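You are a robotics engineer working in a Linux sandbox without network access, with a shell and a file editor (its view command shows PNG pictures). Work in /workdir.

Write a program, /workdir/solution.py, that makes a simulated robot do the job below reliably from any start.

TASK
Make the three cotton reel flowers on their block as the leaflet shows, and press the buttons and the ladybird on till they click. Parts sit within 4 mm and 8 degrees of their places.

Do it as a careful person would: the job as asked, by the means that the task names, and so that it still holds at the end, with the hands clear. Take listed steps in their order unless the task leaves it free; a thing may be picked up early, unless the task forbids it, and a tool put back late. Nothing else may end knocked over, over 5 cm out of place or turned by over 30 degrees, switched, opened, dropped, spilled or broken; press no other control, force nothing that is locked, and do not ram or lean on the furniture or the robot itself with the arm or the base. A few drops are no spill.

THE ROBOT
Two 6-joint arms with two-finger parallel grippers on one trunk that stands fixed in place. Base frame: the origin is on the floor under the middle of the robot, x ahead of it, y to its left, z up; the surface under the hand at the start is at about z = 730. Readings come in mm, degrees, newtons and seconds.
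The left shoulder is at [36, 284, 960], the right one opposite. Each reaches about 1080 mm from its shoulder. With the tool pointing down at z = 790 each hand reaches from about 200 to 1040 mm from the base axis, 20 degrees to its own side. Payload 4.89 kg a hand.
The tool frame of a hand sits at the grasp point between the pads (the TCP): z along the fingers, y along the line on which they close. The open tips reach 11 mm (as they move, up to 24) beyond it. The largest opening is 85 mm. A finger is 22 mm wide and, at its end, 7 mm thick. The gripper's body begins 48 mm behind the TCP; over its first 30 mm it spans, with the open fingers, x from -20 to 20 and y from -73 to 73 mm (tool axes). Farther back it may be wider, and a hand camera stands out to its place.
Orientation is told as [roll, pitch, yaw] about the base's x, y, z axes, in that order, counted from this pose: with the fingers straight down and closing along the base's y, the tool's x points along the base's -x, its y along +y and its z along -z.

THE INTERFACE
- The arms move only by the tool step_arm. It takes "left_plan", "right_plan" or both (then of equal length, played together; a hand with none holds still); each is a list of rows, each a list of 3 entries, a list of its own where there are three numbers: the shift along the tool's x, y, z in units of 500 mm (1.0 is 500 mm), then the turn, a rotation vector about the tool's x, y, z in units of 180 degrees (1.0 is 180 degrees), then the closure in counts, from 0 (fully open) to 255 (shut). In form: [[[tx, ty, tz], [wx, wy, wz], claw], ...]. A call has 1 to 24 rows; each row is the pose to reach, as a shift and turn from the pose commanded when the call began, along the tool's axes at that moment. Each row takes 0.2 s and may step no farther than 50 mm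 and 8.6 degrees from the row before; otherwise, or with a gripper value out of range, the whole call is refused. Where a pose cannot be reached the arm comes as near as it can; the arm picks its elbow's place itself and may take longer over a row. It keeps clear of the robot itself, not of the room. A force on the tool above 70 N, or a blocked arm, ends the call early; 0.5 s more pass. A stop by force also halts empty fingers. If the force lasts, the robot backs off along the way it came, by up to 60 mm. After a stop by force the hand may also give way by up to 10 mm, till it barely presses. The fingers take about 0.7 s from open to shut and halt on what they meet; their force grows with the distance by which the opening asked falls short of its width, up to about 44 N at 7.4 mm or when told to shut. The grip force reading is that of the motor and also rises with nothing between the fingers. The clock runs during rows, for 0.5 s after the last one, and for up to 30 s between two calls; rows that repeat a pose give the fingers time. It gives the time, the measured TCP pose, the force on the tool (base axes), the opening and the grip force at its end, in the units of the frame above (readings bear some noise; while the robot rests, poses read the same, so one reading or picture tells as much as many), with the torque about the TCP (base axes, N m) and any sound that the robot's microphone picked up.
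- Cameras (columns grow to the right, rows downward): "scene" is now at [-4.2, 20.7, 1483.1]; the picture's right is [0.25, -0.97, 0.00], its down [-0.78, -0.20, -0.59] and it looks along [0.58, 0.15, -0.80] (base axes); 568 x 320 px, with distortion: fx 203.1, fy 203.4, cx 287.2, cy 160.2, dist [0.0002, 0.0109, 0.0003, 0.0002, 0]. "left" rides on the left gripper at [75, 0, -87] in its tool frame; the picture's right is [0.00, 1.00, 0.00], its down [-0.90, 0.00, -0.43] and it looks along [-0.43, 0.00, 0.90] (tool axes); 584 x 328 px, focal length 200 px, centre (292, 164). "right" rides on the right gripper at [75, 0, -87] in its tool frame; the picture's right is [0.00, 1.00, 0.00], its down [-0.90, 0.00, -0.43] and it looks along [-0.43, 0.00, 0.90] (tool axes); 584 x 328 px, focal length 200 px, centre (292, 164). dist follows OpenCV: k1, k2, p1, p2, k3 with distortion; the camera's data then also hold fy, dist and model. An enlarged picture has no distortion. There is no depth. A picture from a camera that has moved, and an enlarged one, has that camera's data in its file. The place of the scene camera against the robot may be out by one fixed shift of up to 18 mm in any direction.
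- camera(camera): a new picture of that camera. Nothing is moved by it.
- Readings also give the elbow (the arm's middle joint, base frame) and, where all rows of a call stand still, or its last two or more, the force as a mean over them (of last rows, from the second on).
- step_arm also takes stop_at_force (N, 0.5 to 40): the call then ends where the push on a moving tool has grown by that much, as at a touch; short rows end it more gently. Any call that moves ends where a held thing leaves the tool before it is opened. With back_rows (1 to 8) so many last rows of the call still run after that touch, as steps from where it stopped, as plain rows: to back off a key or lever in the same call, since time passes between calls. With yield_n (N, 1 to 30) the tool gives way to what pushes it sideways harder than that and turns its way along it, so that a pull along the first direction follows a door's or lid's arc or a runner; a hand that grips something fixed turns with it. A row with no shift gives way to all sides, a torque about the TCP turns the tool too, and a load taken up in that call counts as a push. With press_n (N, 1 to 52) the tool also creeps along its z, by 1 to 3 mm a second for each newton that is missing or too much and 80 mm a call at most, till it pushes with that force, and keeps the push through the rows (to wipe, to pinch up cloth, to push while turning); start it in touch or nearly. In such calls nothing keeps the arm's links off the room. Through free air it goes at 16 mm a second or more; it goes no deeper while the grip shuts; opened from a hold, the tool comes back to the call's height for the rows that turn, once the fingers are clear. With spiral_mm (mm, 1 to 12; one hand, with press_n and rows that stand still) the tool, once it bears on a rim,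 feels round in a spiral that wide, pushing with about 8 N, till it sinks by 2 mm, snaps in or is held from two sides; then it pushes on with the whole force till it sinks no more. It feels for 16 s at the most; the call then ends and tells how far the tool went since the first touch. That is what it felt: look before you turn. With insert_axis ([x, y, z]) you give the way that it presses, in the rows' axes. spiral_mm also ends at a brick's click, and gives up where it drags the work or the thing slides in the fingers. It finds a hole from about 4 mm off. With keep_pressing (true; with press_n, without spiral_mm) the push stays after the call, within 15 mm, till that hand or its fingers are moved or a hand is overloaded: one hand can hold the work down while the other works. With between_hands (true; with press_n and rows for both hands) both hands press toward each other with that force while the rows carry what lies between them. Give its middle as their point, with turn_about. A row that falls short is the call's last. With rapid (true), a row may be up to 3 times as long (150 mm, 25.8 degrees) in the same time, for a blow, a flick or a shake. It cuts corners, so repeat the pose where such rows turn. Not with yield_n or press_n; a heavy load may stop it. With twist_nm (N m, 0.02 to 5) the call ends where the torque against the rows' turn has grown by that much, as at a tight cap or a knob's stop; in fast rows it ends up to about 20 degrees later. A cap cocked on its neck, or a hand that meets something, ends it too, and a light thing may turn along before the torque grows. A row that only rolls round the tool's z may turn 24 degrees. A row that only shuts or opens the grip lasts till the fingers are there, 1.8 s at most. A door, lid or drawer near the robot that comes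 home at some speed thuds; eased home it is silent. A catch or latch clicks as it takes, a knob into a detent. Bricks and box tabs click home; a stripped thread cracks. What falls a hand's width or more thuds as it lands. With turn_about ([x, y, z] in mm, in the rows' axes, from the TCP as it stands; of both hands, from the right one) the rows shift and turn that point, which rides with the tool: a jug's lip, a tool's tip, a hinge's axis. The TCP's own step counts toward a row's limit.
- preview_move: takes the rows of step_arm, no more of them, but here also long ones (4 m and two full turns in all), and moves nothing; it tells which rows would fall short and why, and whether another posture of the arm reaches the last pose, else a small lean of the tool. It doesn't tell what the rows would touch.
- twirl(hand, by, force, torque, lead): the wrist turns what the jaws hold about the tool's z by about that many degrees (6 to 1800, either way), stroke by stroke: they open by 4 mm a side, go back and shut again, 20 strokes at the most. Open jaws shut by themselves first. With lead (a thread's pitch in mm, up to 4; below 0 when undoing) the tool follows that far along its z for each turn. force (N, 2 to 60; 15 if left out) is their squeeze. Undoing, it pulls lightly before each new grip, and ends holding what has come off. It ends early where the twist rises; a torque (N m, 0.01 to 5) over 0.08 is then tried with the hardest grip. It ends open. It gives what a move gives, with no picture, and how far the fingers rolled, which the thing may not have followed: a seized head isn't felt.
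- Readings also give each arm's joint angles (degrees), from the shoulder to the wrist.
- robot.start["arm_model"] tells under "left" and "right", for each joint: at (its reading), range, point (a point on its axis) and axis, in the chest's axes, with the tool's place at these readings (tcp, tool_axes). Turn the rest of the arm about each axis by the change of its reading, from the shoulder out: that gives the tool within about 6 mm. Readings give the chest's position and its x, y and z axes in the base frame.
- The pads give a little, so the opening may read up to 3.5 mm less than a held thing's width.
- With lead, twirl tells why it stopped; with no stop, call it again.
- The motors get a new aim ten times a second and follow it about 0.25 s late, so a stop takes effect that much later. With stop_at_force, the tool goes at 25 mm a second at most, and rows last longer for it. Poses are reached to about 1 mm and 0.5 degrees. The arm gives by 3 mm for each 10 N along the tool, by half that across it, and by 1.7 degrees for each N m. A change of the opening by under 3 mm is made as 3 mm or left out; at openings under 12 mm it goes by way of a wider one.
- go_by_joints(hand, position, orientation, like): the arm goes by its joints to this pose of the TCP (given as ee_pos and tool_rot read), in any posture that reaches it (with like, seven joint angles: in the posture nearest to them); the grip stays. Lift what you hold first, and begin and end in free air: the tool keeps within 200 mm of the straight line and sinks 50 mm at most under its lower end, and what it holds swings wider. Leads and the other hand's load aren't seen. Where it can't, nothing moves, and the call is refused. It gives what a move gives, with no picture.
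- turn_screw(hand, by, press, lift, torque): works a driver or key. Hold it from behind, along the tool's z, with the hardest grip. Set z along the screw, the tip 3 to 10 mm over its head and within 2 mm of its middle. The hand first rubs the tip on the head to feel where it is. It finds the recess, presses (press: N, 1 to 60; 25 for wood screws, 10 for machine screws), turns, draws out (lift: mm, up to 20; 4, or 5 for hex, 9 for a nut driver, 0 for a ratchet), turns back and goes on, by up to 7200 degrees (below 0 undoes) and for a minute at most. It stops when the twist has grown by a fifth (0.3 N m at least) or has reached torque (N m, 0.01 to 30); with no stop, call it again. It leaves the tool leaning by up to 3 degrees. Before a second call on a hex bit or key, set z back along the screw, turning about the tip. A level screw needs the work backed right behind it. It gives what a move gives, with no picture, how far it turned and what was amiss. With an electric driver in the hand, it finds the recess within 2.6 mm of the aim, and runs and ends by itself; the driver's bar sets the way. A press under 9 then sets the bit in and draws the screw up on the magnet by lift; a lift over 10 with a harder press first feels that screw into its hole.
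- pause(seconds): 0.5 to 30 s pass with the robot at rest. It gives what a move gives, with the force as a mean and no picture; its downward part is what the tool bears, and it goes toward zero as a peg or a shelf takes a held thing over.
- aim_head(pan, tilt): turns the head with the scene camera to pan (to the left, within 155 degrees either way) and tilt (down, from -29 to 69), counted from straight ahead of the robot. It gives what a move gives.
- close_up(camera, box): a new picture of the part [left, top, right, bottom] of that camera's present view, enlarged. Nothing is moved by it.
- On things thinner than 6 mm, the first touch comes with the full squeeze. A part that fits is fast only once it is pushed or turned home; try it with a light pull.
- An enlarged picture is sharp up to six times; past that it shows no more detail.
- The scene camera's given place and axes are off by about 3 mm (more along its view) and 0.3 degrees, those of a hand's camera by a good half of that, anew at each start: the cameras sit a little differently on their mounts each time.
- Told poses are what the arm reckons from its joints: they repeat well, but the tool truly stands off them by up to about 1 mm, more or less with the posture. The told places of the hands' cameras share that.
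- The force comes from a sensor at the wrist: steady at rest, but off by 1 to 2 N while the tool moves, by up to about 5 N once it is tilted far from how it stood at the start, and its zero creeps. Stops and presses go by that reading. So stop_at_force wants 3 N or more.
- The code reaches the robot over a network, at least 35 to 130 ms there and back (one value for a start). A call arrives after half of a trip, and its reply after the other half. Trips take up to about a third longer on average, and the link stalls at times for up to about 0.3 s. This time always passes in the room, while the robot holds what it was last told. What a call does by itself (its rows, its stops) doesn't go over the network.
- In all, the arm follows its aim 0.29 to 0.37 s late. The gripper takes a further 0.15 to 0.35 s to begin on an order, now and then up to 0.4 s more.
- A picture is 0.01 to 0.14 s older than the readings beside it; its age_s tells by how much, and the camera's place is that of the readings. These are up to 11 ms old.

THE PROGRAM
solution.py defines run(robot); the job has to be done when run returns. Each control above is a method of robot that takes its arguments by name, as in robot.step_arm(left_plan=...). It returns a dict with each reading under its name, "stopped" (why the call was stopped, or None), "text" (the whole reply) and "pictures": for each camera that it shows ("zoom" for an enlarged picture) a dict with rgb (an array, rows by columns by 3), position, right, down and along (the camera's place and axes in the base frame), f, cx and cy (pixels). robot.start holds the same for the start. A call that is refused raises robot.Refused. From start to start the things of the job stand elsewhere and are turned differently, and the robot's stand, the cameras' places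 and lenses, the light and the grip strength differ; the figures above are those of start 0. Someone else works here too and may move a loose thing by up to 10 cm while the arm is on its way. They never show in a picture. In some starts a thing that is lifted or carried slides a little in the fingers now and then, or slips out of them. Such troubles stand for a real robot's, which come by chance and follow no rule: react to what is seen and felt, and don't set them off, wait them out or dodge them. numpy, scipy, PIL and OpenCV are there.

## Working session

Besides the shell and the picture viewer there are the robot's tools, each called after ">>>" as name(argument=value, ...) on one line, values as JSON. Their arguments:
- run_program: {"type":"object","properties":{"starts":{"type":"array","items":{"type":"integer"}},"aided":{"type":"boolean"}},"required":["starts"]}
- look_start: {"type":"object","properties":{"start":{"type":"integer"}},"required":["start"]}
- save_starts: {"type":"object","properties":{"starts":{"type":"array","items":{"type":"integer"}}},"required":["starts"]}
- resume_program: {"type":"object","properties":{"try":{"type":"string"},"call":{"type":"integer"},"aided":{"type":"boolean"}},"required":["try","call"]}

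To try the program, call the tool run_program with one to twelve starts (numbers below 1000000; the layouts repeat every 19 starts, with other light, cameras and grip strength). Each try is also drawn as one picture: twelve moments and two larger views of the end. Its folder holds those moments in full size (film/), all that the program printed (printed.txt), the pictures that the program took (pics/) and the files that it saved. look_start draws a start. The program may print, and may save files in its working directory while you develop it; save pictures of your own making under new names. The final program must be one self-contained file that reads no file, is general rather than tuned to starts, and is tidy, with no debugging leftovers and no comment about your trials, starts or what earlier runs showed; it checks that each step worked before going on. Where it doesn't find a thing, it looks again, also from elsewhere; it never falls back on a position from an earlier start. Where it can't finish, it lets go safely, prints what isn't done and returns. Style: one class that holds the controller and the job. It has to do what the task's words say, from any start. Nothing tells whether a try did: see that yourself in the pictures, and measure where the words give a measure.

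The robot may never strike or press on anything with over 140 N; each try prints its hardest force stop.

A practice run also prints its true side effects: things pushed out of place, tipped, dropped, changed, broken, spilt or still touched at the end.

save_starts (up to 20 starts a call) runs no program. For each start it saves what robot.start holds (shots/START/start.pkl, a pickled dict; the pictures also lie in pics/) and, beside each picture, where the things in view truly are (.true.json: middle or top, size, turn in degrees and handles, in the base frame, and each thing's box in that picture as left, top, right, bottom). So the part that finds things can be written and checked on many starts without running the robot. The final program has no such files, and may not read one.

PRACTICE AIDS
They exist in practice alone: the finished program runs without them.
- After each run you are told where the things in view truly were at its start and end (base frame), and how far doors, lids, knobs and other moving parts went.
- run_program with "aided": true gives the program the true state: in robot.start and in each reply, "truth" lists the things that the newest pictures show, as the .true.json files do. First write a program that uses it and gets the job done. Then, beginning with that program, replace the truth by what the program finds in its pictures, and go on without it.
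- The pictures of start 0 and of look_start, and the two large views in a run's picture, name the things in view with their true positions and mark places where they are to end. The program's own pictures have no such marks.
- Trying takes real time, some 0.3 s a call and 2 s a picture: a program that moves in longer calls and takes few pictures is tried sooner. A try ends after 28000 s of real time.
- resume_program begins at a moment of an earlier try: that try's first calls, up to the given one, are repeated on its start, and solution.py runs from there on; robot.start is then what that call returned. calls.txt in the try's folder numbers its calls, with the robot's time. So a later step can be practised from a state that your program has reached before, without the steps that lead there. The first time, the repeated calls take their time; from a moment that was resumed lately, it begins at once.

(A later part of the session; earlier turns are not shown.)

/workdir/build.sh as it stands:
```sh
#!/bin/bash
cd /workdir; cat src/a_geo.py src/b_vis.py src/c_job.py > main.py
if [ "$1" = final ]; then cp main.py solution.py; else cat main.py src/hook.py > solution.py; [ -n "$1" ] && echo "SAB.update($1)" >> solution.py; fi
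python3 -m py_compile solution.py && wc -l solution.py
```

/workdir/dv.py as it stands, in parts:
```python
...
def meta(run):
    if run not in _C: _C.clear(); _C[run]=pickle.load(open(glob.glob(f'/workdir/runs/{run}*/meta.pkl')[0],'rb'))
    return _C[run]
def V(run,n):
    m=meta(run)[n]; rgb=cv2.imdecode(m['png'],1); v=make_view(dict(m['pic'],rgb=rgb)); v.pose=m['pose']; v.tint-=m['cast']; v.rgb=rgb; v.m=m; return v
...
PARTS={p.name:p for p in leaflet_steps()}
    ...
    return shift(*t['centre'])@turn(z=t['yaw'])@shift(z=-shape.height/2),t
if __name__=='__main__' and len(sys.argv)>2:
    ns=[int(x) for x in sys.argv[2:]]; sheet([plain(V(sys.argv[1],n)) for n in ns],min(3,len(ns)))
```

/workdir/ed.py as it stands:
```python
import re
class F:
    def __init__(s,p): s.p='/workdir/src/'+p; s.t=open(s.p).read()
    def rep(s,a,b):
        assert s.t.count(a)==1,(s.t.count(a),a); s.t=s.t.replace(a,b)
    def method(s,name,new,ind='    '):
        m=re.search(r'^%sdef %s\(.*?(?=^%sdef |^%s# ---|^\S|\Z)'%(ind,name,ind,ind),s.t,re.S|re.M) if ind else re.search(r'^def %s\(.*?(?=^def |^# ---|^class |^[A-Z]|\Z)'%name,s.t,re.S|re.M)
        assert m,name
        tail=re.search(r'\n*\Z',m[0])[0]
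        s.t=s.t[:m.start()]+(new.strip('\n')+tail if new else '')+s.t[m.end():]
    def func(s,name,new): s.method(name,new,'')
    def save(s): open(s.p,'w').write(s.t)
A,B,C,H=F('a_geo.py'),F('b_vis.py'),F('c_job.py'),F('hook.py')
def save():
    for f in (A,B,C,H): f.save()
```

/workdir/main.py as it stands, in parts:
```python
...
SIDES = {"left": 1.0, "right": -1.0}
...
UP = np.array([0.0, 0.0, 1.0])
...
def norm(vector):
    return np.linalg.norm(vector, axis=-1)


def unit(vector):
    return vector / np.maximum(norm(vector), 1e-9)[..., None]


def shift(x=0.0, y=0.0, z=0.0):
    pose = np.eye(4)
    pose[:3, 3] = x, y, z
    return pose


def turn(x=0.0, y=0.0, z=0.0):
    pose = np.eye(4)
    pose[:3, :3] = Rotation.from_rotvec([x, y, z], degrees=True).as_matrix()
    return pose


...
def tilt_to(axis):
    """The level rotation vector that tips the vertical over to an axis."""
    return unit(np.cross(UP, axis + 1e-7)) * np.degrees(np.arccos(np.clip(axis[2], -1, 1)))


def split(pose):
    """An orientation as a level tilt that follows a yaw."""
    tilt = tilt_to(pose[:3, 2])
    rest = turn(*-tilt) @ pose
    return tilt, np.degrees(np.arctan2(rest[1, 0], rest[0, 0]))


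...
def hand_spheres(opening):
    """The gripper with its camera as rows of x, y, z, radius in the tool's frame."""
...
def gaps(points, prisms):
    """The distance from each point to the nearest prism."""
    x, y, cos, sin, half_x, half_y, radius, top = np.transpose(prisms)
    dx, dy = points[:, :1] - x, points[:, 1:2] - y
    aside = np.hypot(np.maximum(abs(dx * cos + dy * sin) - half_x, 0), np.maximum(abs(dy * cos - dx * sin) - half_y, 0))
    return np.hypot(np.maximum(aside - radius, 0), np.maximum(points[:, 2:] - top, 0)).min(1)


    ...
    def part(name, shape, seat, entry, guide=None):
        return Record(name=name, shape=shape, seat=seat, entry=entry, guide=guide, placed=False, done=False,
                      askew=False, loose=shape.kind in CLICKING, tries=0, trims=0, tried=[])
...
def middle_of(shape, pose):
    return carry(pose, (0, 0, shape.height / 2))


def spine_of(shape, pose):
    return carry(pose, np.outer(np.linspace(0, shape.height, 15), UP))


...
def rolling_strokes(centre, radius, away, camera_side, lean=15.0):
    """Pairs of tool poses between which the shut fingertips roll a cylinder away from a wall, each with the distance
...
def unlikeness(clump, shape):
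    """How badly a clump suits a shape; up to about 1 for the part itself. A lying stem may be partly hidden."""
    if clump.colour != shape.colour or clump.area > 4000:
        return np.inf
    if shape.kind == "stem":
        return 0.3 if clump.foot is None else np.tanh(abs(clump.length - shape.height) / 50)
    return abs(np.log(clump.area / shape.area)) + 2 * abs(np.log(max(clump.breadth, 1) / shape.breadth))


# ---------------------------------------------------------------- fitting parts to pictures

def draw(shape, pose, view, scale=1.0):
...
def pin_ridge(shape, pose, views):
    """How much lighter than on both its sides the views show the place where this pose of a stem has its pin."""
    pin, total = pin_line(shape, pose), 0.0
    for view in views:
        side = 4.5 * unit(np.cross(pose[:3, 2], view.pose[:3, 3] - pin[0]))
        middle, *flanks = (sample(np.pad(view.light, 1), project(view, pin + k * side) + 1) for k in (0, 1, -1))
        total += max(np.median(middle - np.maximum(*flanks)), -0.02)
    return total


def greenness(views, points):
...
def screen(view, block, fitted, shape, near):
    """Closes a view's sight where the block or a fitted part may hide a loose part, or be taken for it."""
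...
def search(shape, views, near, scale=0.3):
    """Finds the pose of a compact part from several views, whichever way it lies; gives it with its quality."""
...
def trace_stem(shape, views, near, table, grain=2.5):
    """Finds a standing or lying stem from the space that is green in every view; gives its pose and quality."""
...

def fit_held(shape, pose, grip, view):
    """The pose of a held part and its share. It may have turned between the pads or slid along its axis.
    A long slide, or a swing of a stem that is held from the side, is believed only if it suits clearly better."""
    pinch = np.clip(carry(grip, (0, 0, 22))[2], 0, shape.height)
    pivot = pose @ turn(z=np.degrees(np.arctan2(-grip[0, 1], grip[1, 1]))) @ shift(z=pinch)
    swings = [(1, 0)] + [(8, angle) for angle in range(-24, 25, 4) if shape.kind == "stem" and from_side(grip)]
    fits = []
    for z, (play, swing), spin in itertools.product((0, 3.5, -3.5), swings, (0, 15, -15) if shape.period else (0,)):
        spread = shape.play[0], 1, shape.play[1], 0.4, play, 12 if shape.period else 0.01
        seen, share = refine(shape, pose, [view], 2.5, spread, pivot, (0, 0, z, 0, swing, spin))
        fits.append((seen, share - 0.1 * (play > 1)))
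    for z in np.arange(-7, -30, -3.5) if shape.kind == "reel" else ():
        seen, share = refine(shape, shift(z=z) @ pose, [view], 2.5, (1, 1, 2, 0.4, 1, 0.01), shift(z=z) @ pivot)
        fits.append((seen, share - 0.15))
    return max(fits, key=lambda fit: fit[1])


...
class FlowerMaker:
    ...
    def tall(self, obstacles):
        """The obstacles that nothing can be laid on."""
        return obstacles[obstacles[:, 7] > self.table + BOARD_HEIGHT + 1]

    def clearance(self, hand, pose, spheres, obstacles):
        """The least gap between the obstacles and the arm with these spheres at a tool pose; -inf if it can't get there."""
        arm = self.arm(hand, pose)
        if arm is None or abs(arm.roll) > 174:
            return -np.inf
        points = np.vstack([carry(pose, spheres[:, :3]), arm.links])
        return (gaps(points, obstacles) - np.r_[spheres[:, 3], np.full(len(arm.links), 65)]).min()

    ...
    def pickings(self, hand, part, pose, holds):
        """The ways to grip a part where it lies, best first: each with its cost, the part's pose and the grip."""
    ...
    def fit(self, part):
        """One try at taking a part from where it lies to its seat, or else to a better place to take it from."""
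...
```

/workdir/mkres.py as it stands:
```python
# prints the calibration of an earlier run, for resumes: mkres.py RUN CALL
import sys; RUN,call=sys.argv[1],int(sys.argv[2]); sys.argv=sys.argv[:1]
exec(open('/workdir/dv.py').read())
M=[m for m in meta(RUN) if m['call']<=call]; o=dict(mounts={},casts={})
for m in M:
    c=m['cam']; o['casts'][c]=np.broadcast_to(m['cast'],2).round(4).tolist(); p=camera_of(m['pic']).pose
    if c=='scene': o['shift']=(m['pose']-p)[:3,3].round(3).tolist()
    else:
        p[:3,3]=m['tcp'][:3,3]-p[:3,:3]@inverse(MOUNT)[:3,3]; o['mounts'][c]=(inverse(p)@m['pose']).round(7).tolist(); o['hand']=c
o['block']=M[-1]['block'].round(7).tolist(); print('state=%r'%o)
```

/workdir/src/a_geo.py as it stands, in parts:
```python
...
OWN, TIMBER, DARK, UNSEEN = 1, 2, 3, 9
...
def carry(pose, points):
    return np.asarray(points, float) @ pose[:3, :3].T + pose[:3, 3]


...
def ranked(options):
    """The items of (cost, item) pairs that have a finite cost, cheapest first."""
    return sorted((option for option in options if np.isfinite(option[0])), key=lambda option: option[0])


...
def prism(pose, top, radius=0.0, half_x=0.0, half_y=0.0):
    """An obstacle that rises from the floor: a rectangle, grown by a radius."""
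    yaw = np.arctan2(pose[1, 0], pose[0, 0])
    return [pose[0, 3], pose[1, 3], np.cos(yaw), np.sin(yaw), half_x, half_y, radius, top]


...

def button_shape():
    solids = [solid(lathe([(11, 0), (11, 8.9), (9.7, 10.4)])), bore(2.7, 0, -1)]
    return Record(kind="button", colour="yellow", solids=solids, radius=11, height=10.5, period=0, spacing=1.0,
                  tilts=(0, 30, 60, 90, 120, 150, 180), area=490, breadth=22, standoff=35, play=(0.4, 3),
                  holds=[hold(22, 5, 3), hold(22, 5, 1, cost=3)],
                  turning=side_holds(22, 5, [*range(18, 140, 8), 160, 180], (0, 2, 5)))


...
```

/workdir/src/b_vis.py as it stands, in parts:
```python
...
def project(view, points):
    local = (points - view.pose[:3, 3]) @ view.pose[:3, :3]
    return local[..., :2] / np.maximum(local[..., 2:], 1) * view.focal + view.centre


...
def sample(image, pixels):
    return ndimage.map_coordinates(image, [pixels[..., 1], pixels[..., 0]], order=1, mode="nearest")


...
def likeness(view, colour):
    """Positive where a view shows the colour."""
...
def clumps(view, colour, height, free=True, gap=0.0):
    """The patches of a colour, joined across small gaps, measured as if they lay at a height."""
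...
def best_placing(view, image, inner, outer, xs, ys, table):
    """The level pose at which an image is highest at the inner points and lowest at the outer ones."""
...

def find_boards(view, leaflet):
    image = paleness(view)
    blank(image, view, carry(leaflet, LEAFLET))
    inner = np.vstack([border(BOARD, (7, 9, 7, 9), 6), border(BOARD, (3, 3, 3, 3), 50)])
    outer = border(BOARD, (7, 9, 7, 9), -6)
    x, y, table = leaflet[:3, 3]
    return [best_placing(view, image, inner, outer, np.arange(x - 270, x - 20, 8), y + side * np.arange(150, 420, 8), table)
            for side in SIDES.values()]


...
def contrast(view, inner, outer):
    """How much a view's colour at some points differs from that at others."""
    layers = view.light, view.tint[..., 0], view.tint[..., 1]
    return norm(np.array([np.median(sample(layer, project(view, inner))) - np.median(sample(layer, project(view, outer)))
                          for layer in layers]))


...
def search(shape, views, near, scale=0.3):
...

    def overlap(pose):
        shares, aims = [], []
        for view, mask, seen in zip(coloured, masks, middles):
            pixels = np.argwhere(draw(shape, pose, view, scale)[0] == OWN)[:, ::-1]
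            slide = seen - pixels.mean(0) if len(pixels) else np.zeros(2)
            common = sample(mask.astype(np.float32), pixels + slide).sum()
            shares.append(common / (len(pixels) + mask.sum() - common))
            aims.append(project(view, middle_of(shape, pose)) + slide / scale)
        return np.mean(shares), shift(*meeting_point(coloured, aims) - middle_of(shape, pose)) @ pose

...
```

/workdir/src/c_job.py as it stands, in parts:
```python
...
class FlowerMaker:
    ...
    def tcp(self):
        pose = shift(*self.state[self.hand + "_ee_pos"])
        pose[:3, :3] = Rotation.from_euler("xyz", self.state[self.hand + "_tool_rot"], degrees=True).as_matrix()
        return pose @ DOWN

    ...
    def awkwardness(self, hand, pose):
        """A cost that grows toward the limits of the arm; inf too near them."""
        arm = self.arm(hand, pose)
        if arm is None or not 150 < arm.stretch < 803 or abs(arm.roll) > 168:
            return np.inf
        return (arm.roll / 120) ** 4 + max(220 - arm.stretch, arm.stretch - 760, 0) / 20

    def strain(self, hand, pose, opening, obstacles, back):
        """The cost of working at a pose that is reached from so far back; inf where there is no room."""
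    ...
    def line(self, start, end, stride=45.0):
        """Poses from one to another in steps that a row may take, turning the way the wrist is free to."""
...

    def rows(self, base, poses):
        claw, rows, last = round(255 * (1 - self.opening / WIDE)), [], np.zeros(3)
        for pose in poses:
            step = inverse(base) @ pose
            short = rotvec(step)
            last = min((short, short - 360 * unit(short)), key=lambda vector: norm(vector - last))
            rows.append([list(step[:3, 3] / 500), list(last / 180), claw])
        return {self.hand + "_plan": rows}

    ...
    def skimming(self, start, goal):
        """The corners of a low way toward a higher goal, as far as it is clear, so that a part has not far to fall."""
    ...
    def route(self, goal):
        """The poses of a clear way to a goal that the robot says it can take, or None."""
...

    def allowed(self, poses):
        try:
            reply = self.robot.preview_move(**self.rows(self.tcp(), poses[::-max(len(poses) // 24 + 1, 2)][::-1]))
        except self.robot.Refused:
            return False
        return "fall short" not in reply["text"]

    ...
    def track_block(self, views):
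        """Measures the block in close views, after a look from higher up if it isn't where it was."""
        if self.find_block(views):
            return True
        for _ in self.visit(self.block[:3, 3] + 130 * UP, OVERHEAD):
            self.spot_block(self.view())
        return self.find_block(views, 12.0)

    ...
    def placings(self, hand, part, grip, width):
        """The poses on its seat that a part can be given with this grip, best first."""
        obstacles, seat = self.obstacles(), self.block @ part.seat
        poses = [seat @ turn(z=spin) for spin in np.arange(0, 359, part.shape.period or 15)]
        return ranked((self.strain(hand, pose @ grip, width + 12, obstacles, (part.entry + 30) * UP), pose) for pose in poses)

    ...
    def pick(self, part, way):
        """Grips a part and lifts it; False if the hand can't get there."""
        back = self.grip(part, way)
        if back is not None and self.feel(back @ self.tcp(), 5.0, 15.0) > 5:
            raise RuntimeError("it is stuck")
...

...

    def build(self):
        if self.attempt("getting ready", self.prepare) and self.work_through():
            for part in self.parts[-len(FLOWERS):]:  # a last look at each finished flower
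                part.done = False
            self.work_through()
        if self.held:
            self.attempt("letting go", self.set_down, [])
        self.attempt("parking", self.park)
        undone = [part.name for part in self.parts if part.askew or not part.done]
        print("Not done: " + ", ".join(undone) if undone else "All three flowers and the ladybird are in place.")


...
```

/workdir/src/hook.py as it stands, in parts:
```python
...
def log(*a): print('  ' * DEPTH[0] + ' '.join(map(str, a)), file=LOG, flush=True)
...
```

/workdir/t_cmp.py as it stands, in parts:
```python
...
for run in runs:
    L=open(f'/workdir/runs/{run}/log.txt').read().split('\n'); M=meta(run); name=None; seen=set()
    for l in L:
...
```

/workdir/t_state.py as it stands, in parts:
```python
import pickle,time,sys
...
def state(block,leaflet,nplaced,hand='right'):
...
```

View /workdir/pics/m.png

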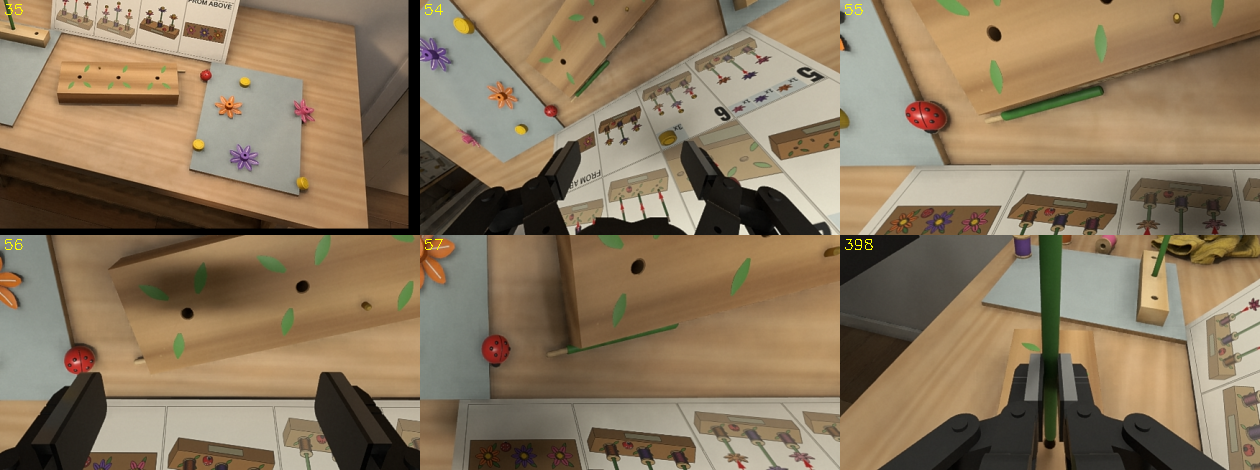

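```bash
cd /workdir && cat > e1.py <<'E'
from ed import *
B.rep('''def fit_held(''','''def find_stem(shape, views, near, table):
    """The pose of a stem and its quality. One that lies may be hidden from one of the views."""
    found = trace_stem(shape, views, near, table)
    if found[0] is not None:
        return found
    partial = [trace_stem(shape, pair, near, table) for pair in itertools.combinations(views, 2)]
    return max([found] + [fit for fit in partial if fit[1] > 0.5 and abs(fit[0][2, 2]) < 0.5], key=lambda fit: fit[1])


def fit_held(''')
C.rep('''            if shape.kind == "stem":
                pose, quality = trace_stem(shape, views, near, self.table)
            else:
                for view in views:
                    screen(view, self.block, [part for part in self.parts if part.placed], shape, near)
                pose, quality = search(shape, views, near)
''','''            for view in views:
                screen(view, self.block, [part for part in self.parts if part.placed], shape, near)
            if shape.kind == "stem":
                pose, quality = find_stem(shape, views, near, self.table)
            else:
                pose, quality = search(shape, views, near)
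''')
save()
E
python3 e1.py && ./build.sh && cat > t_x.py <<'E'
exec(open('dv.py').read().split("if __name__")[0])
import re
runs=sys.argv[1:]
for run in runs:
    M=meta(run); G={}
    for m in M:
        if m['cam']!='scene' and 'examine' in m['stack']: G.setdefault(tuple(np.round(m['point'],3)),[]).append(m['n'])
    names=[(int(m[2]),m[1]) for m in re.finditer(r'^> fit (\w+ \w+) #(\d+)',open(f'runs/{run}/log.txt').read(),re.M)]
    seen=0; stat=[]
    for p,ns in G.items():
        if len(ns)!=3: continue
        name=[n for c,n in names if c<=M[ns[0]]['call']][-1]
        if 'stem' not in name: continue
        shape=PARTS[name].shape; views=[V(run,n) for n in ns]; block=M[ns[0]]['block']; p=np.array(p)
        old=trace_stem(shape,views,p,block[2,3]-36)
        order=[q for q in PARTS.values() if q.shape.kind=='stem']; fitted=order[:order.index(PARTS[name])]
        for v in views: screen(v,block,fitted,shape,p)
        new=find_stem(shape,views,p,block[2,3]-36)
        T=[t for n in ns for t in M[n]['truth'] if t['name']==name.replace(' ',' green ')]
        def err(f): return None if f[0] is None else (round(float(norm(middle_of(shape,f[0])-T[0]['centre'])),1) if T else 999,round(f[1],2))
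        a,b=err(old),err(new); stat.append(b is not None)
        if (a is None)!=(b is None) or (b and (b[0]>2.5 or b[1]<0.4)): print(run,name,ns,a,b,flush=True)
        if len(stat)>30: break
    print(run,len(stat),sum(stat),flush=True)
E
(python3 t_x.py 045_start98 045_start88 045_start90 045_start91 042_start95 042_start89 > o1.txt & python3 t_x.py 042_start94 045_start94 045_start96 045_start97 045_start99 042_start91 042_start92 042_start93 042_start88 042_start90 > o2.txt; wait); cat o1.txt o2.txt
```

```text
1961 solution.py
045_start98 short stem [55, 56, 57] None (1.3, 0.75)
045_start98 short stem [100, 101, 102] None (1.2, 0.78)
045_start98 short stem [145, 146, 147] None (1.7, 0.78)
045_start98 short stem [175, 176, 177] None (1.7, 0.81)
045_start98 short stem [229, 230, 231] None (1.3, 0.8)
045_start98 short stem [262, 263, 264] None (2.8, 0.81)
045_start98 31 7
045_start88 8 3
045_start90 short stem [38, 39, 40] (4.1, 0.75) (4.1, 0.75)
045_start90 7 7
045_start91 short stem [65, 66, 67] None (181.2, 0.53)
045_start91 11 9
042_start95 medium stem [267, 268, 269] (3.0, 0.9) (3.0, 0.9)
042_start95 16 4
042_start89 long stem [75, 76, 77] (0.5, 0.92) (2.9, 0.92)
042_start89 7 7
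042_start94 31 6
045_start94 7 7
045_start96 6 6
045_start97 7 7
045_start99 5 5
042_start91 13 11
042_start92 7 7
042_start93 short stem [35, 36, 37] (3.1, 0.69) (3.1, 0.69)
042_start93 7 7
042_start88 9 9
042_start90 9 9
```

```bash
cd /workdir && sed -i 's/if fit\[1\] > 0.5 and abs/if fit[1] > 0.65 and abs/' src/b_vis.py && ./build.sh "$(python3 mkres.py 045_start98 97), skip=0, only=('stem',), upto=1"; sed -n 88,98p runs/045_start98/calls.txt
```

```text
1962 solution.py
88 117.6 s step_arm
89 119.8 s step_arm
90 121.1 s step_arm
91 123.8 s step_arm
92 123.9 s preview_move
93 128.0 s step_arm
94 128.0 s close_up
95 128.1 s close_up
96 128.2 s close_up
97 128.2 s close_up
98 128.9 s preview_move
```

>>> resume_program(try="045_start98", call=97, aided=true)

```text
start 98: the program ran to its end; ended at 1242 s after 850 calls; force stops 0; side effects: none; picture: runs/046_start98/film.png
truly, at the start (base frame, mm): flower block middle [556.0, 203.0, 751.0], turned 104.0 degrees; short green stem middle [634.0, 422.0, 801.0], turned 90.0 degrees; pink cotton reel middle [550.0, 617.0, 745.0], turned 168.0 degrees; pink tin flower middle [591.0, -184.0, 743.0], turned 5.0 degrees; long green stem middle [635.0, 538.0, 828.0], turned 90.0 degrees; purple cotton reel middle [407.0, 534.0, 758.0], turned 49.0 degrees; purple tin flower middle [449.0, -76.0, 744.0], turned 32.0 degrees; medium green stem middle [635.0, 480.0, 814.0], turned 90.0 degrees; orange cotton reel middle [462.0, 628.0, 750.0], turned -24.0 degrees; orange tin flower middle [561.0, -34.0, 744.0], turned -112.0 degrees; yellow button middle [451.0, 12.0, 743.0], turned -67.0 degrees; yellow button middle [633.0, -58.0, 743.0], turned -168.0 degrees; yellow button middle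 [424.0, -185.0, 741.0], turned 93.0 degrees; wooden ladybird middle [634.0, 28.0, 743.0], turned 85.0 degrees; flower leaflet middle [776.0, 200.0, 863.0], turned -90.0 degrees; petal board middle [540.0, -80.0, 734.0], turned -90.0 degrees
truly, at the end (base frame, mm): flower block middle [556.0, 203.0, 751.0], turned 104.0 degrees; short green stem middle [626.0, 127.0, 734.0], turned 13.0 degrees; pink cotton reel middle [550.0, 617.0, 745.0], turned 168.0 degrees; pink tin flower middle [591.0, -184.0, 743.0], turned 5.0 degrees; long green stem middle [635.0, 538.0, 828.0], turned 90.0 degrees; purple cotton reel middle [407.0, 534.0, 758.0], turned 49.0 degrees; purple tin flower middle [449.0, -76.0, 744.0], turned 32.0 degrees; medium green stem middle [635.0, 480.0, 814.0], turned 90.0 degrees; orange cotton reel middle [462.0, 628.0, 750.0], turned -24.0 degrees; orange tin flower middle [561.0, -34.0, 744.0], turned -112.0 degrees; yellow button middle [451.0, 12.0, 743.0], turned -67.0 degrees; yellow button middle [633.0, -58.0, 743.0], turned -168.0 degrees; yellow button middle [424.0, -185.0, 741.0], turned 93.0 degrees; wooden ladybird middle [634.0, 28.0, 743.0], turned 85.0 degrees
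short stem: no hand can take it
short stem: no hand can take it
short stem: no hand can take it
short stem: no hand can take it
short stem: no hand can take it
short stem: no hand can take it
short stem: no hand can take it
short stem: no hand can take it
short stem: no hand can take it
short stem: no hand can take it
short stem: no hand can take it
short stem: no hand can take it
Not done: short stem
```

```bash
cd /workdir; grep -m2 "block <P\|= <P" runs/046_start98/log.txt; grep -m6 "rollings\|draggings\|NO ROUTE\|> pull" runs/046_start98/log.txt; cat > t_x.py <<'E'
exec(open('t_state.py').read())
M=state((556,203,104),(684,200),1,'left'); part=M.parts[1]; shape=part.shape
ax=np.array([np.cos(np.radians(-77)),np.sin(np.radians(-77)),0])
pose=shift(*(np.array([626,127,734.4])-57*ax))@turn(*tilt_to(ax))
obstacles=M.obstacles()
print('gap',gaps(spine_of(shape,pose),M.tall(obstacles)))
spine, across = spine_of(shape, pose), unit(np.cross(UP, pose[:3, 2]))
for hand in SIDES:
  print(hand,'direct',len(M.pickings(hand,part,pose,shape.holds+shape.turning)))
  for away in (across,):
    print('away',away)
    for count,(_,_,g) in enumerate(rolling_strokes(spine[0], shape.radius, away, 1), 1):
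        grips=M.pickings(hand, part, shift(*(g - 3) * away) @ pose, shape.holds + shape.turning)
        ok=[]
        for (number, centre), side in itertools.product(list(enumerate(spine))[2:-3], (1, -1)):
            strokes = rolling_strokes(centre, shape.radius, away, side)[:count]
            ends = shift(*4 * away) @ strokes[0][0], strokes[-1][1]
            ok.append([round(M.clearance(hand,shift(z=2)@e,hand_spheres(0),obstacles),0) for e in ends])
        print(count,round(g),len(grips),np.array(ok)[[0,1,-2,-1]].ravel())
E
python3 t_x.py
```

```text
  block <P [555.8 202.8 765.9] t0.0 y104.3> leaflet <P [682.  198.7 729.9] t0.0 y0.3> shift [-2.2 10.  -6. ] table 729.9
      block <P [555.8 202.8 765.9] t0.0 y104.3> leaflet <P [682.  198.7 729.9] t0.0 y0.3> shift [-2.2 10.  -6. ] table 729.9
    - rollings left short stem <P [612.2 182.9 736. ] t89.6 y-2.8> = [0]
    - rollings right short stem <P [612.2 182.9 736. ] t89.6 y-2.8> = [0]
    - draggings left short stem <P [612.2 182.9 736. ] t89.6 y-2.8> = [0]
    - draggings right short stem <P [612.2 182.9 736. ] t89.6 y-2.8> = [0]
    - rollings left short stem <P [612.2 182.9 736. ] t89.6 y-2.8> = [0]
    - rollings right short stem <P [612.2 182.9 736. ] t89.6 y-2.8> = [0]
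gap [ 6.5  6.4  6.2  6.1  6.   5.8  5.7  5.5  5.4  5.3  5.1  5.   8.  15.3 23.1]
left direct 0
away [ 1.   0.2 -0. ]
1 3 0 [-23. -23.   5.   3. -23. -23.  -6.  -8.]
2 10 0 [-23. -23.   5.  -1. -23. -23.  -6. -14.]
3 23 0 [-23. -23.   5. -11. -23. -23.  -6. -23.]
4 41 1 [-23. -23.   5. -23. -23. -34.  -6. -34.]
right direct 0
away [ 1.   0.2 -0. ]
1 3 0 [-23. -23.   5.   3. -23. -23.  -6.  -8.]
2 10 0 [-23. -23.   5.  -1. -23. -23.  -6. -14.]
3 23 0 [-23. -23.   5. -11. -23. -23.  -6. -23.]
4 41 1 [-23. -23.   5. -23. -23. -32.  -6. -32.]
```

```bash
cd /workdir && rm -rf src_v7; cp -r src src_v7 && ./build.sh final && awk 'length>120{print FILENAME":"FNR": "$0}' src/a_geo.py src/b_vis.py src/c_job.py; python3 -m pyflakes main.py 2>&1 | head; python3 - <<'E'
import re,ast
t=open('/workdir/main.py').read(); tree=ast.parse(t)
names=[n.name for n in ast.walk(tree) if isinstance(n,ast.FunctionDef)]+[x.id for n in tree.body if isinstance(n,ast.Assign) for tt in n.targets for x in ast.walk(tt) if isinstance(x,ast.Name)]
print('unused',[n for n in names if len(re.findall(r'\b%s\b'%n,t))<2])
print('nodoc',[n.name for n in ast.walk(tree) if isinstance(n,ast.FunctionDef) and not ast.get_docstring(n) and n.end_lineno-n.lineno>4])
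E
```

```text
1799 solution.py
src/a_geo.py:177:     """A grip in the part's frame that puts its axis, or a chord so far off it, at a height so deep behind the fingertips.
src/a_geo.py:178:     It may be taken at any spin about the axis, or only at the given ones; the fingers stop within the slack of the width."""
src/a_geo.py:214:     petal = [(r, side * w, z) for r, w, z in zip((8, 13, 18, 24, 29), widths, (1.5, 1.4, 1.9, 3.2, 5.2)) for side in (-1, 1)]
src/a_geo.py:230:     holds = [hold(31, 27, depth, lean, cost=abs(lean - 58) / 6 + (13 - depth) / 4) for lean in (52, 58, 66) for depth in (13, 8)]
src/a_geo.py:243:         for height in np.arange(length - 35, 55, -20) for lean in (56, 64, 72) for depth in (0, 1.5) for side in (0, -5, 5)]
src/b_vis.py:98:     leaves = [leaf for leaf in clumps(view, "green", height) if 85 < leaf.area < 140 and max(leaf.box[1]) < 30 and not leaf.cut]
src/b_vis.py:134:     return np.ravel([(at_height(leaf.view, leaf.pixel, block[2, 3]) - carry(block, place))[:2] for leaf, place in pairs])
src/b_vis.py:193:     return [best_placing(view, image, inner, outer, np.arange(x - 270, x - 20, 8), y + side * np.arange(150, 420, 8), table)
src/b_vis.py:257:         cv2.fillConvexPoly(labels, np.round(np.clip(pixels[hull], -4000, 4000) * 16).astype(np.int32), piece.label, shift=4)
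src/b_vis.py:278:     inside, outer = (ndimage.map_coordinates(labels, (pixels + d * normal).T[::-1], order=0, cval=UNSEEN) for d in (-1.6, 2.2))
src/b_vis.py:341:     return norm(np.array([np.median(sample(layer, project(view, inner))) - np.median(sample(layer, project(view, outer)))
src/b_vis.py:394:     mask = cv2.resize(likeness(view, shape.colour) * view.open, None, fx=scale, fy=scale, interpolation=cv2.INTER_AREA) > 0
src/c_job.py:60:         prisms += [prism(leaflet @ shift(x=96 + 5.6 * k), table + 22.1 * (k + 1), 0, 96 - 5.6 * k, 210) for k in range(12)]
src/c_job.py:76:         """The least gap between the obstacles and the arm with these spheres at a tool pose; -inf if it can't get there."""
src/c_job.py:90:         return np.r_[hand_spheres(self.held.width), np.c_[centres, np.full(count, np.hypot(shape.radius, shape.height / count / 2))]]
src/c_job.py:109:         return (4 - 4 * touch) * (touch < 0.2) + 0.5 * max(10 - room, 0) + max(self.awkwardness(hand, end) for end in ends)
src/c_job.py:181:         return list(itertools.takewhile(lambda pose: self.clearance(self.hand, sag @ pose, bulk, obstacles) > 12, poses))
src/c_job.py:204:         for first, stops in [(self.skimming(start, goal), [goal])] * bool(self.held) + [([start], [goal]), ([start], [detour, goal])]:
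src/c_job.py:208:                 poses = [pose for a, b in zip(corners, corners[1:]) if not np.allclose(a, b) for pose in self.line(a, b) + [b]]
src/c_job.py:239:         rises = (z for z in np.arange(least, 250, 5) if self.clearance(self.hand, shift(z=z) @ start, ANY_OPENING, obstacles) > 8)
src/c_job.py:409:         """Yields close views of what reaches so high over a part's seat, each time from elsewhere, and tracks the block."""
src/c_job.py:413:             if views and (self.track_block(views[1]) or part.guide) and norm(carry(self.block @ part.seat, height * UP) - top) < 10:
src/c_job.py:450:         """Finds the shift of the head camera that lays its view of the leaves on the measured block; False if none does."""
src/c_job.py:510:         """The pose of a loose part of this shape near a point, or None. It looks again if that is not quite where it is."""
src/c_job.py:548:                 self.things = [thing for thing in self.things if thing.colour != sighting.colour or not covers(thing, middle)]
src/c_job.py:569:                 cost, opening = min((more + self.strain(hand, tcp, choice.width + spare, obstacles, back), choice.width + spare)
src/c_job.py:572:                 cost += 8 * sum(norm((tcp - old)[:3, 3]) < 15 and abs(tcp[:3, 1] @ old[:3, 1]) > 0.95 for old in part.tried)
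src/c_job.py:575:                 options.append((cost, Record(pose=sense, grip=grip, width=choice.width, slack=choice.slack, opening=opening)))
src/c_job.py:582:         return ranked((self.strain(hand, pose @ grip, width + 12, obstacles, (part.entry + 30) * UP), pose) for pose in poses)
src/c_job.py:596:         spots += [carry(board, (x, y, BOARD_HEIGHT)) for board in self.boards for x in range(-100, 101, 25) for y in (-55, 0, 55)]
src/c_job.py:599:         handy = (spot for _, spot in ranked(options)[:24:2] if any(self.direct_ways(hand, part, shift(*spot)) for hand in SIDES))
src/c_job.py:621:         groups = [[choice for choice in holds if abs(choice.lean) == lean] for lean in {abs(choice.lean) for choice in holds}]
src/c_job.py:644:                     options.append((sum(cramps[:int(gained)]) / 10 + grips[0][0] + strain + abs(number - 6.5) / 2, strokes))
src/c_job.py:659:             starts = ranked((max(self.strain(hand, shift(z=3) @ end, 0, obstacles, 40 * UP) for end in (start, slide @ start)), start)
src/c_job.py:664:                     options += [(cost + more + far / 10 + 8 * falls, [(start, slide @ start, far)]) for more, start in starts[:2]]
src/c_job.py:768:         """Threads the held part on, aiming so far beside the mouth, and takes it down to its seat; False if it missed."""
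src/c_job.py:849:         ways = [(cost + 2 * (hand != self.hand), (hand, way)) for hand in SIDES for cost, way in self.direct_ways(hand, part, pose)]
src/c_job.py:861:             if self.route(way.pose @ way.grip) and any(self.route(goal @ way.grip) for goal in goals) and self.pick(part, way):
python3.13: No module named pyflakes
unused ['run', '__init__']
nodoc ['button_shape', 'ladybird_shape', 'flower_shape', 'reel_shape', 'stem_shape', 'find_boards', 'overlap', '__init__', 'rows', 'allowed', 'build']
```

```bash
cd /workdir && cat > e1.py <<'E'
from ed import *
A.rep('''    """A grip in the part's frame that puts its axis, or a chord so far off it, at a height so deep behind the fingertips.
    It may be taken at any spin about the axis, or only at the given ones; the fingers stop within the slack of the width."""''',
'''    """A grip in the part's frame. It puts the part's axis, or a chord so far off it, at a height so deep behind
    the fingertips. It may be taken at any spin about the axis, or only at the given ones. The fingers should
    stop within the slack of the width."""''')
A.rep('''    petal = [(r, side * w, z) for r, w, z in zip((8, 13, 18, 24, 29), widths, (1.5, 1.4, 1.9, 3.2, 5.2)) for side in (-1, 1)]
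''','''    edge = zip((8, 13, 18, 24, 29), widths, (1.5, 1.4, 1.9, 3.2, 5.2))
    petal = [(r, side * w, z) for r, w, z in edge for side in (-1, 1)]
''')
A.rep('''(13 - depth) / 4) for lean in (52, 58, 66)''','''(13 - depth) / 4)
             for lean in (52, 58, 66)''')
A.rep('''        for height in np.arange(length - 35, 55, -20) for lean in (56, 64, 72) for depth in (0, 1.5) for side in (0, -5, 5)]''',
'''        for height in np.arange(length - 35, 55, -20) for lean in (56, 64, 72)
        for depth in (0, 1.5) for side in (0, -5, 5)]''')
A.rep('''def button_shape():
''','''# A shape holds a part's solids, its measures, the tilts at which it may lie, how large it looks from above (area,
# breadth), how far it may slide in the fingers (play), the grips that fit it (holds) and those that turn it over.

def button_shape():
''')
B.rep('''    leaves = [leaf for leaf in clumps(view, "green", height) if 85 < leaf.area < 140 and max(leaf.box[1]) < 30 and not leaf.cut]''',
'''    leaves = [leaf for leaf in clumps(view, "green", height)
              if 85 < leaf.area < 140 and max(leaf.box[1]) < 30 and not leaf.cut]''')
B.rep('''- carry(block, place))[:2] for leaf, place in pairs])''','''- carry(block, place))[:2]
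                     for leaf, place in pairs])''')
B.rep('''def find_boards(view, leaflet):
''','''def find_boards(view, leaflet):
    """The poses of the boards to the left and the right of the leaflet."""
''')
B.rep('''    return [best_placing(view, image, inner, outer, np.arange(x - 270, x - 20, 8), y + side * np.arange(150, 420, 8), table)
            for side in SIDES.values()]''','''    xs, offsets = np.arange(x - 270, x - 20, 8), np.arange(150, 420, 8)
    return [best_placing(view, image, inner, outer, xs, y + side * offsets, table) for side in SIDES.values()]''')
B.rep('''        cv2.fillConvexPoly(labels, np.round(np.clip(pixels[hull], -4000, 4000) * 16).astype(np.int32), piece.label, shift=4)
''','''        corners = np.round(np.clip(pixels[hull], -4000, 4000) * 16).astype(np.int32)
        cv2.fillConvexPoly(labels, corners, piece.label, shift=4)
''')
B.rep('''order=0, cval=UNSEEN) for d in (-1.6, 2.2))''','''order=0, cval=UNSEEN)
                     for d in (-1.6, 2.2))''')
B.rep('''    layers = view.light, view.tint[..., 0], view.tint[..., 1]
    return norm(np.array([np.median(sample(layer, project(view, inner))) - np.median(sample(layer, project(view, outer)))
                          for layer in layers]))''','''    layers, inner, outer = (view.light, view.tint[..., 0], view.tint[..., 1]), project(view, inner), project(view, outer)
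    return norm(np.array([np.median(sample(layer, inner)) - np.median(sample(layer, outer)) for layer in layers]))'''.replace('layers, inner, outer = (view.light, view.tint[..., 0], view.tint[..., 1]), project(view, inner), project(view, outer)','layers = view.light, view.tint[..., 0], view.tint[..., 1]\n    inner, outer = project(view, inner), project(view, outer)'))
B.rep('''    mask = cv2.resize(likeness(view, shape.colour) * view.open, None, fx=scale, fy=scale, interpolation=cv2.INTER_AREA) > 0
''','''    strength = likeness(view, shape.colour) * view.open
    mask = cv2.resize(strength, None, fx=scale, fy=scale, interpolation=cv2.INTER_AREA) > 0
''')
B.rep('''    def overlap(pose):
''','''    def overlap(pose):
        """How well a pose's silhouettes cover the masks, and that pose shifted onto them."""
''')
C.rep('''        prisms += [prism(leaflet @ shift(x=96 + 5.6 * k), table + 22.1 * (k + 1), 0, 96 - 5.6 * k, 210) for k in range(12)]
''','''        prisms += [prism(leaflet @ shift(x=96 + 5.6 * k), table + 22.1 * (k + 1), 0, 96 - 5.6 * k, 210)
                   for k in range(12)]  # the leaflet leans back, like a flight of steps
''')
C.rep('''with these spheres at a tool pose; -inf if it can't get there."""''','''with these spheres at a tool pose; -inf out of reach."""''')
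C.rep('''        return np.r_[hand_spheres(self.held.width), np.c_[centres, np.full(count, np.hypot(shape.radius, shape.height / count / 2))]]''',
'''        radii = np.full(count, np.hypot(shape.radius, shape.height / count / 2))
        return np.r_[hand_spheres(self.held.width), np.c_[centres, radii]]''')
C.rep('''        return (4 - 4 * touch) * (touch < 0.2) + 0.5 * max(10 - room, 0) + max(self.awkwardness(hand, end) for end in ends)''',
'''        tightness = (4 - 4 * touch) * (touch < 0.2) + 0.5 * max(10 - room, 0)
        return tightness + max(self.awkwardness(hand, end) for end in ends)''')
C.rep('''        return list(itertools.takewhile(lambda pose: self.clearance(self.hand, sag @ pose, bulk, obstacles) > 12, poses))''',
'''        return list(itertools.takewhile(lambda p: self.clearance(self.hand, sag @ p, bulk, obstacles) > 12, poses))''')
C.rep('''        for first, stops in [(self.skimming(start, goal), [goal])] * bool(self.held) + [([start], [goal]), ([start], [detour, goal])]:
''','''        plans = [(self.skimming(start, goal), [goal])] if self.held else []
        for first, stops in plans + [([start], [goal]), ([start], [detour, goal])]:
''')
C.rep('''if not np.allclose(a, b) for pose in self.line(a, b) + [b]]''','''if not np.allclose(a, b)
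                         for pose in self.line(a, b) + [b]]''')
C.rep('''        rises = (z for z in np.arange(least, 250, 5) if self''','''        rises = (z for z in np.arange(least, 250, 5)
                 if self''')
C.rep('''"""Yields close views of what reaches so high over a part's seat, each time from elsewhere, and tracks the block."""''',
'''"""Yields close views of what reaches so high over a part's seat, each time from elsewhere. It tracks
        the block with them, and drops those that were aimed at where the block no longer is."""''')
C.rep('''            if views and (self.track_block(views[1]) or part.guide) and norm(carry(self.block @ part.seat, height * UP) - top) < 10:
                yield views[0]''','''            tracked = views and (self.track_block(views[1]) or part.guide)
            if tracked and norm(carry(self.block @ part.seat, height * UP) - top) < 10:
                yield views[0]''')
C.rep('''"""Finds the shift of the head camera that lays its view of the leaves on the measured block; False if none does."""''',
'''"""Finds the head camera's shift that lays its view of the leaves on the measured block; False if none."""''')
C.rep('''"""The pose of a loose part of this shape near a point, or None. It looks again if that is not quite where it is."""''',
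'''"""The pose of a loose part of this shape near a point, or None. It looks again if its aim was off."""''')
C.rep('''                self.things = [thing for thing in self.things if thing.colour''','''                self.things = [thing for thing in self.things
                               if thing.colour''')
C.rep('''                cost, opening = min((more + self.strain(hand, tcp, choice.width + spare, obstacles, back), choice.width + spare)
                                    for spare, more in ((14, 0), (7, 3)))
                cost += choice.cost + 5 * abs(tcp[2, 1])
                cost += 8 * sum(norm((tcp - old)[:3, 3]) < 15 and abs(tcp[:3, 1] @ old[:3, 1]) > 0.95 for old in part.tried)
''','''                cost, opening = min((more + self.strain(hand, tcp, opening, obstacles, back), opening)
                                    for opening, more in ((choice.width + 14, 0), (choice.width + 7, 3)))
                failures = sum(norm((tcp - old)[:3, 3]) < 15 and abs(tcp[:3, 1] @ old[:3, 1]) > 0.95
                               for old in part.tried)
                cost += choice.cost + 5 * abs(tcp[2, 1]) + 8 * failures
''')
C.rep('''                options.append((cost, Record(pose=sense, grip=grip, width=choice.width, slack=choice.slack, opening=opening)))
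''','''                way = Record(pose=sense, grip=grip, width=choice.width, slack=choice.slack, opening=opening)
                options.append((cost, way))
''')
C.rep('''        obstacles, seat = self.obstacles(), self.block @ part.seat
''','''        obstacles, seat, back = self.obstacles(), self.block @ part.seat, (part.entry + 30) * UP
''')
C.rep('''obstacles, (part.entry + 30) * UP), pose) for pose in poses)''','''obstacles, back), pose) for pose in poses)''')
C.rep('''for board in self.boards for x in range(-100''','''for board in self.boards
                  for x in range(-100''')
C.rep('''[:24:2] if any(''','''[:24:2]
                 if any(''')
C.rep('''        groups = [[choice for choice in holds if abs(choice.lean) == lean] for lean in {abs(choice.lean) for choice in holds}]
''','''        leans = {abs(choice.lean) for choice in holds}
        groups = [[choice for choice in holds if abs(choice.lean) == lean] for lean in leans]
''')
C.rep('''                    options.append((sum(cramps[:int(gained)]) / 10 + grips[0][0] + strain + abs(number - 6.5) / 2, strokes))
''','''                    cost = sum(cramps[:int(gained)]) / 10 + grips[0][0] + strain + abs(number - 6.5) / 2
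                    options.append((cost, strokes))
''')
C.rep('''            starts = ranked((max(self.strain(hand, shift(z=3) @ end, 0, obstacles, 40 * UP) for end in (start, slide @ start)), start)
                            for start in starts)
''','''            starts = ranked((max(self.strain(hand, shift(z=3) @ end, 0, obstacles, 40 * UP)
                                 for end in (start, slide @ start)), start) for start in starts)
''')
C.rep('''[(start, slide @ start, far)]) for more, start in starts[:2]]''','''[(start, slide @ start, far)])
                                for more, start in starts[:2]]''')
C.rep('''"""Threads the held part on, aiming so far beside the mouth, and takes it down to its seat; False if it missed."""''',
'''"""Threads the held part on, aiming so far beside the mouth, and takes it down; False if it missed."""''')
C.rep('''(hand, way)) for hand in SIDES for cost, way in self.direct_ways''','''(hand, way))
                for hand in SIDES for cost, way in self.direct_ways''')
C.rep('''            if self.route(way.pose @ way.grip) and any(self.route(goal @ way.grip) for goal in goals) and self.pick(part, way):
''','''            reached = self.route(way.pose @ way.grip) and any(self.route(goal @ way.grip) for goal in goals)
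            if reached and self.pick(part, way):
''')
C.rep('''    def rows(self, base, poses):
''','''    def rows(self, base, poses):
        """The working hand's plan through poses, counted from a base pose."""
''')
C.rep('''    def allowed(self, poses):
''','''    def allowed(self, poses):
        """Whether the robot says that the working hand can follow these poses."""
''')
C.rep('''    def build(self):
''','''    def build(self):
        """Does the whole job, gets the hands clear and says how far it came."""
''')
save()
E
python3 e1.py && ./build.sh final && awk 'length>120{print FILENAME":"FNR": "$0}' solution.py; diff <(cat src_v7/a_geo.py src_v7/b_vis.py src_v7/c_job.py) solution.py | grep -c '^>' ; python3 t_plan.py 0 "range(0,8)" 2>&1 | tail -12
```

```text
1834 solution.py
79
0 l0 l0 l0 l0 l1 l0 l0 l0 l0 r0 r0 l3 r0 15s
1 r8 l0 l0 l0 l6 l4 l0 r1 r1 r0 r0 r0 r0 16s
2 r5 l0 l0 l0 l0 NONE:purple reel2 l0 r1 l0 l0 l0 r0 r0 18s
3 r8 l0 l0 l0 l9 l2 l0 r1 l0 l0 r0 r0 l0 15s
4 r13 l0 l0 l0 l0 l6 l0 r5 l0 l0 l0 NONE:button on the purple flower2 l3 21s
5 l3 l0 l0 l0 r1 r1 r1 r0 l0 l0 r0 r0 r0 16s
6 r1 l0 l0 l0 l2 l2 l0 r4 r0 r0 r0 l0 l2 17s
7 l1 l0 l0 l0 l1 l0 l1 l1 r1 l0 l0 l0 r3 16s
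```

```bash
cd /workdir && python3 - <<'E'
import symtable,builtins
t=open('solution.py').read(); top=symtable.symtable(t,'s','exec'); G={s.get_name() for s in top.get_symbols() if s.is_assigned() or s.is_imported() or s.is_namespace()}
def walk(tb):
    for s in tb.get_symbols():
        if s.is_global() and s.get_name() not in G and not hasattr(builtins,s.get_name()): print('undefined',tb.get_name(),s.get_name())
    for c in tb.get_children(): walk(c)
walk(top); print('checked')
E
grep -n "truth\|open(\|pickle\|import " solution.py; md5sum solution.py
```

```text
checked
6:import itertools
7:from types import SimpleNamespace as Record
9:import cv2
10:import numpy as np
11:from scipy import ndimage
12:from scipy.optimize import least_squares
13:from scipy.spatial.transform import Rotation
832efa23cb82f5ea4224d417f577037d  solution.py
```

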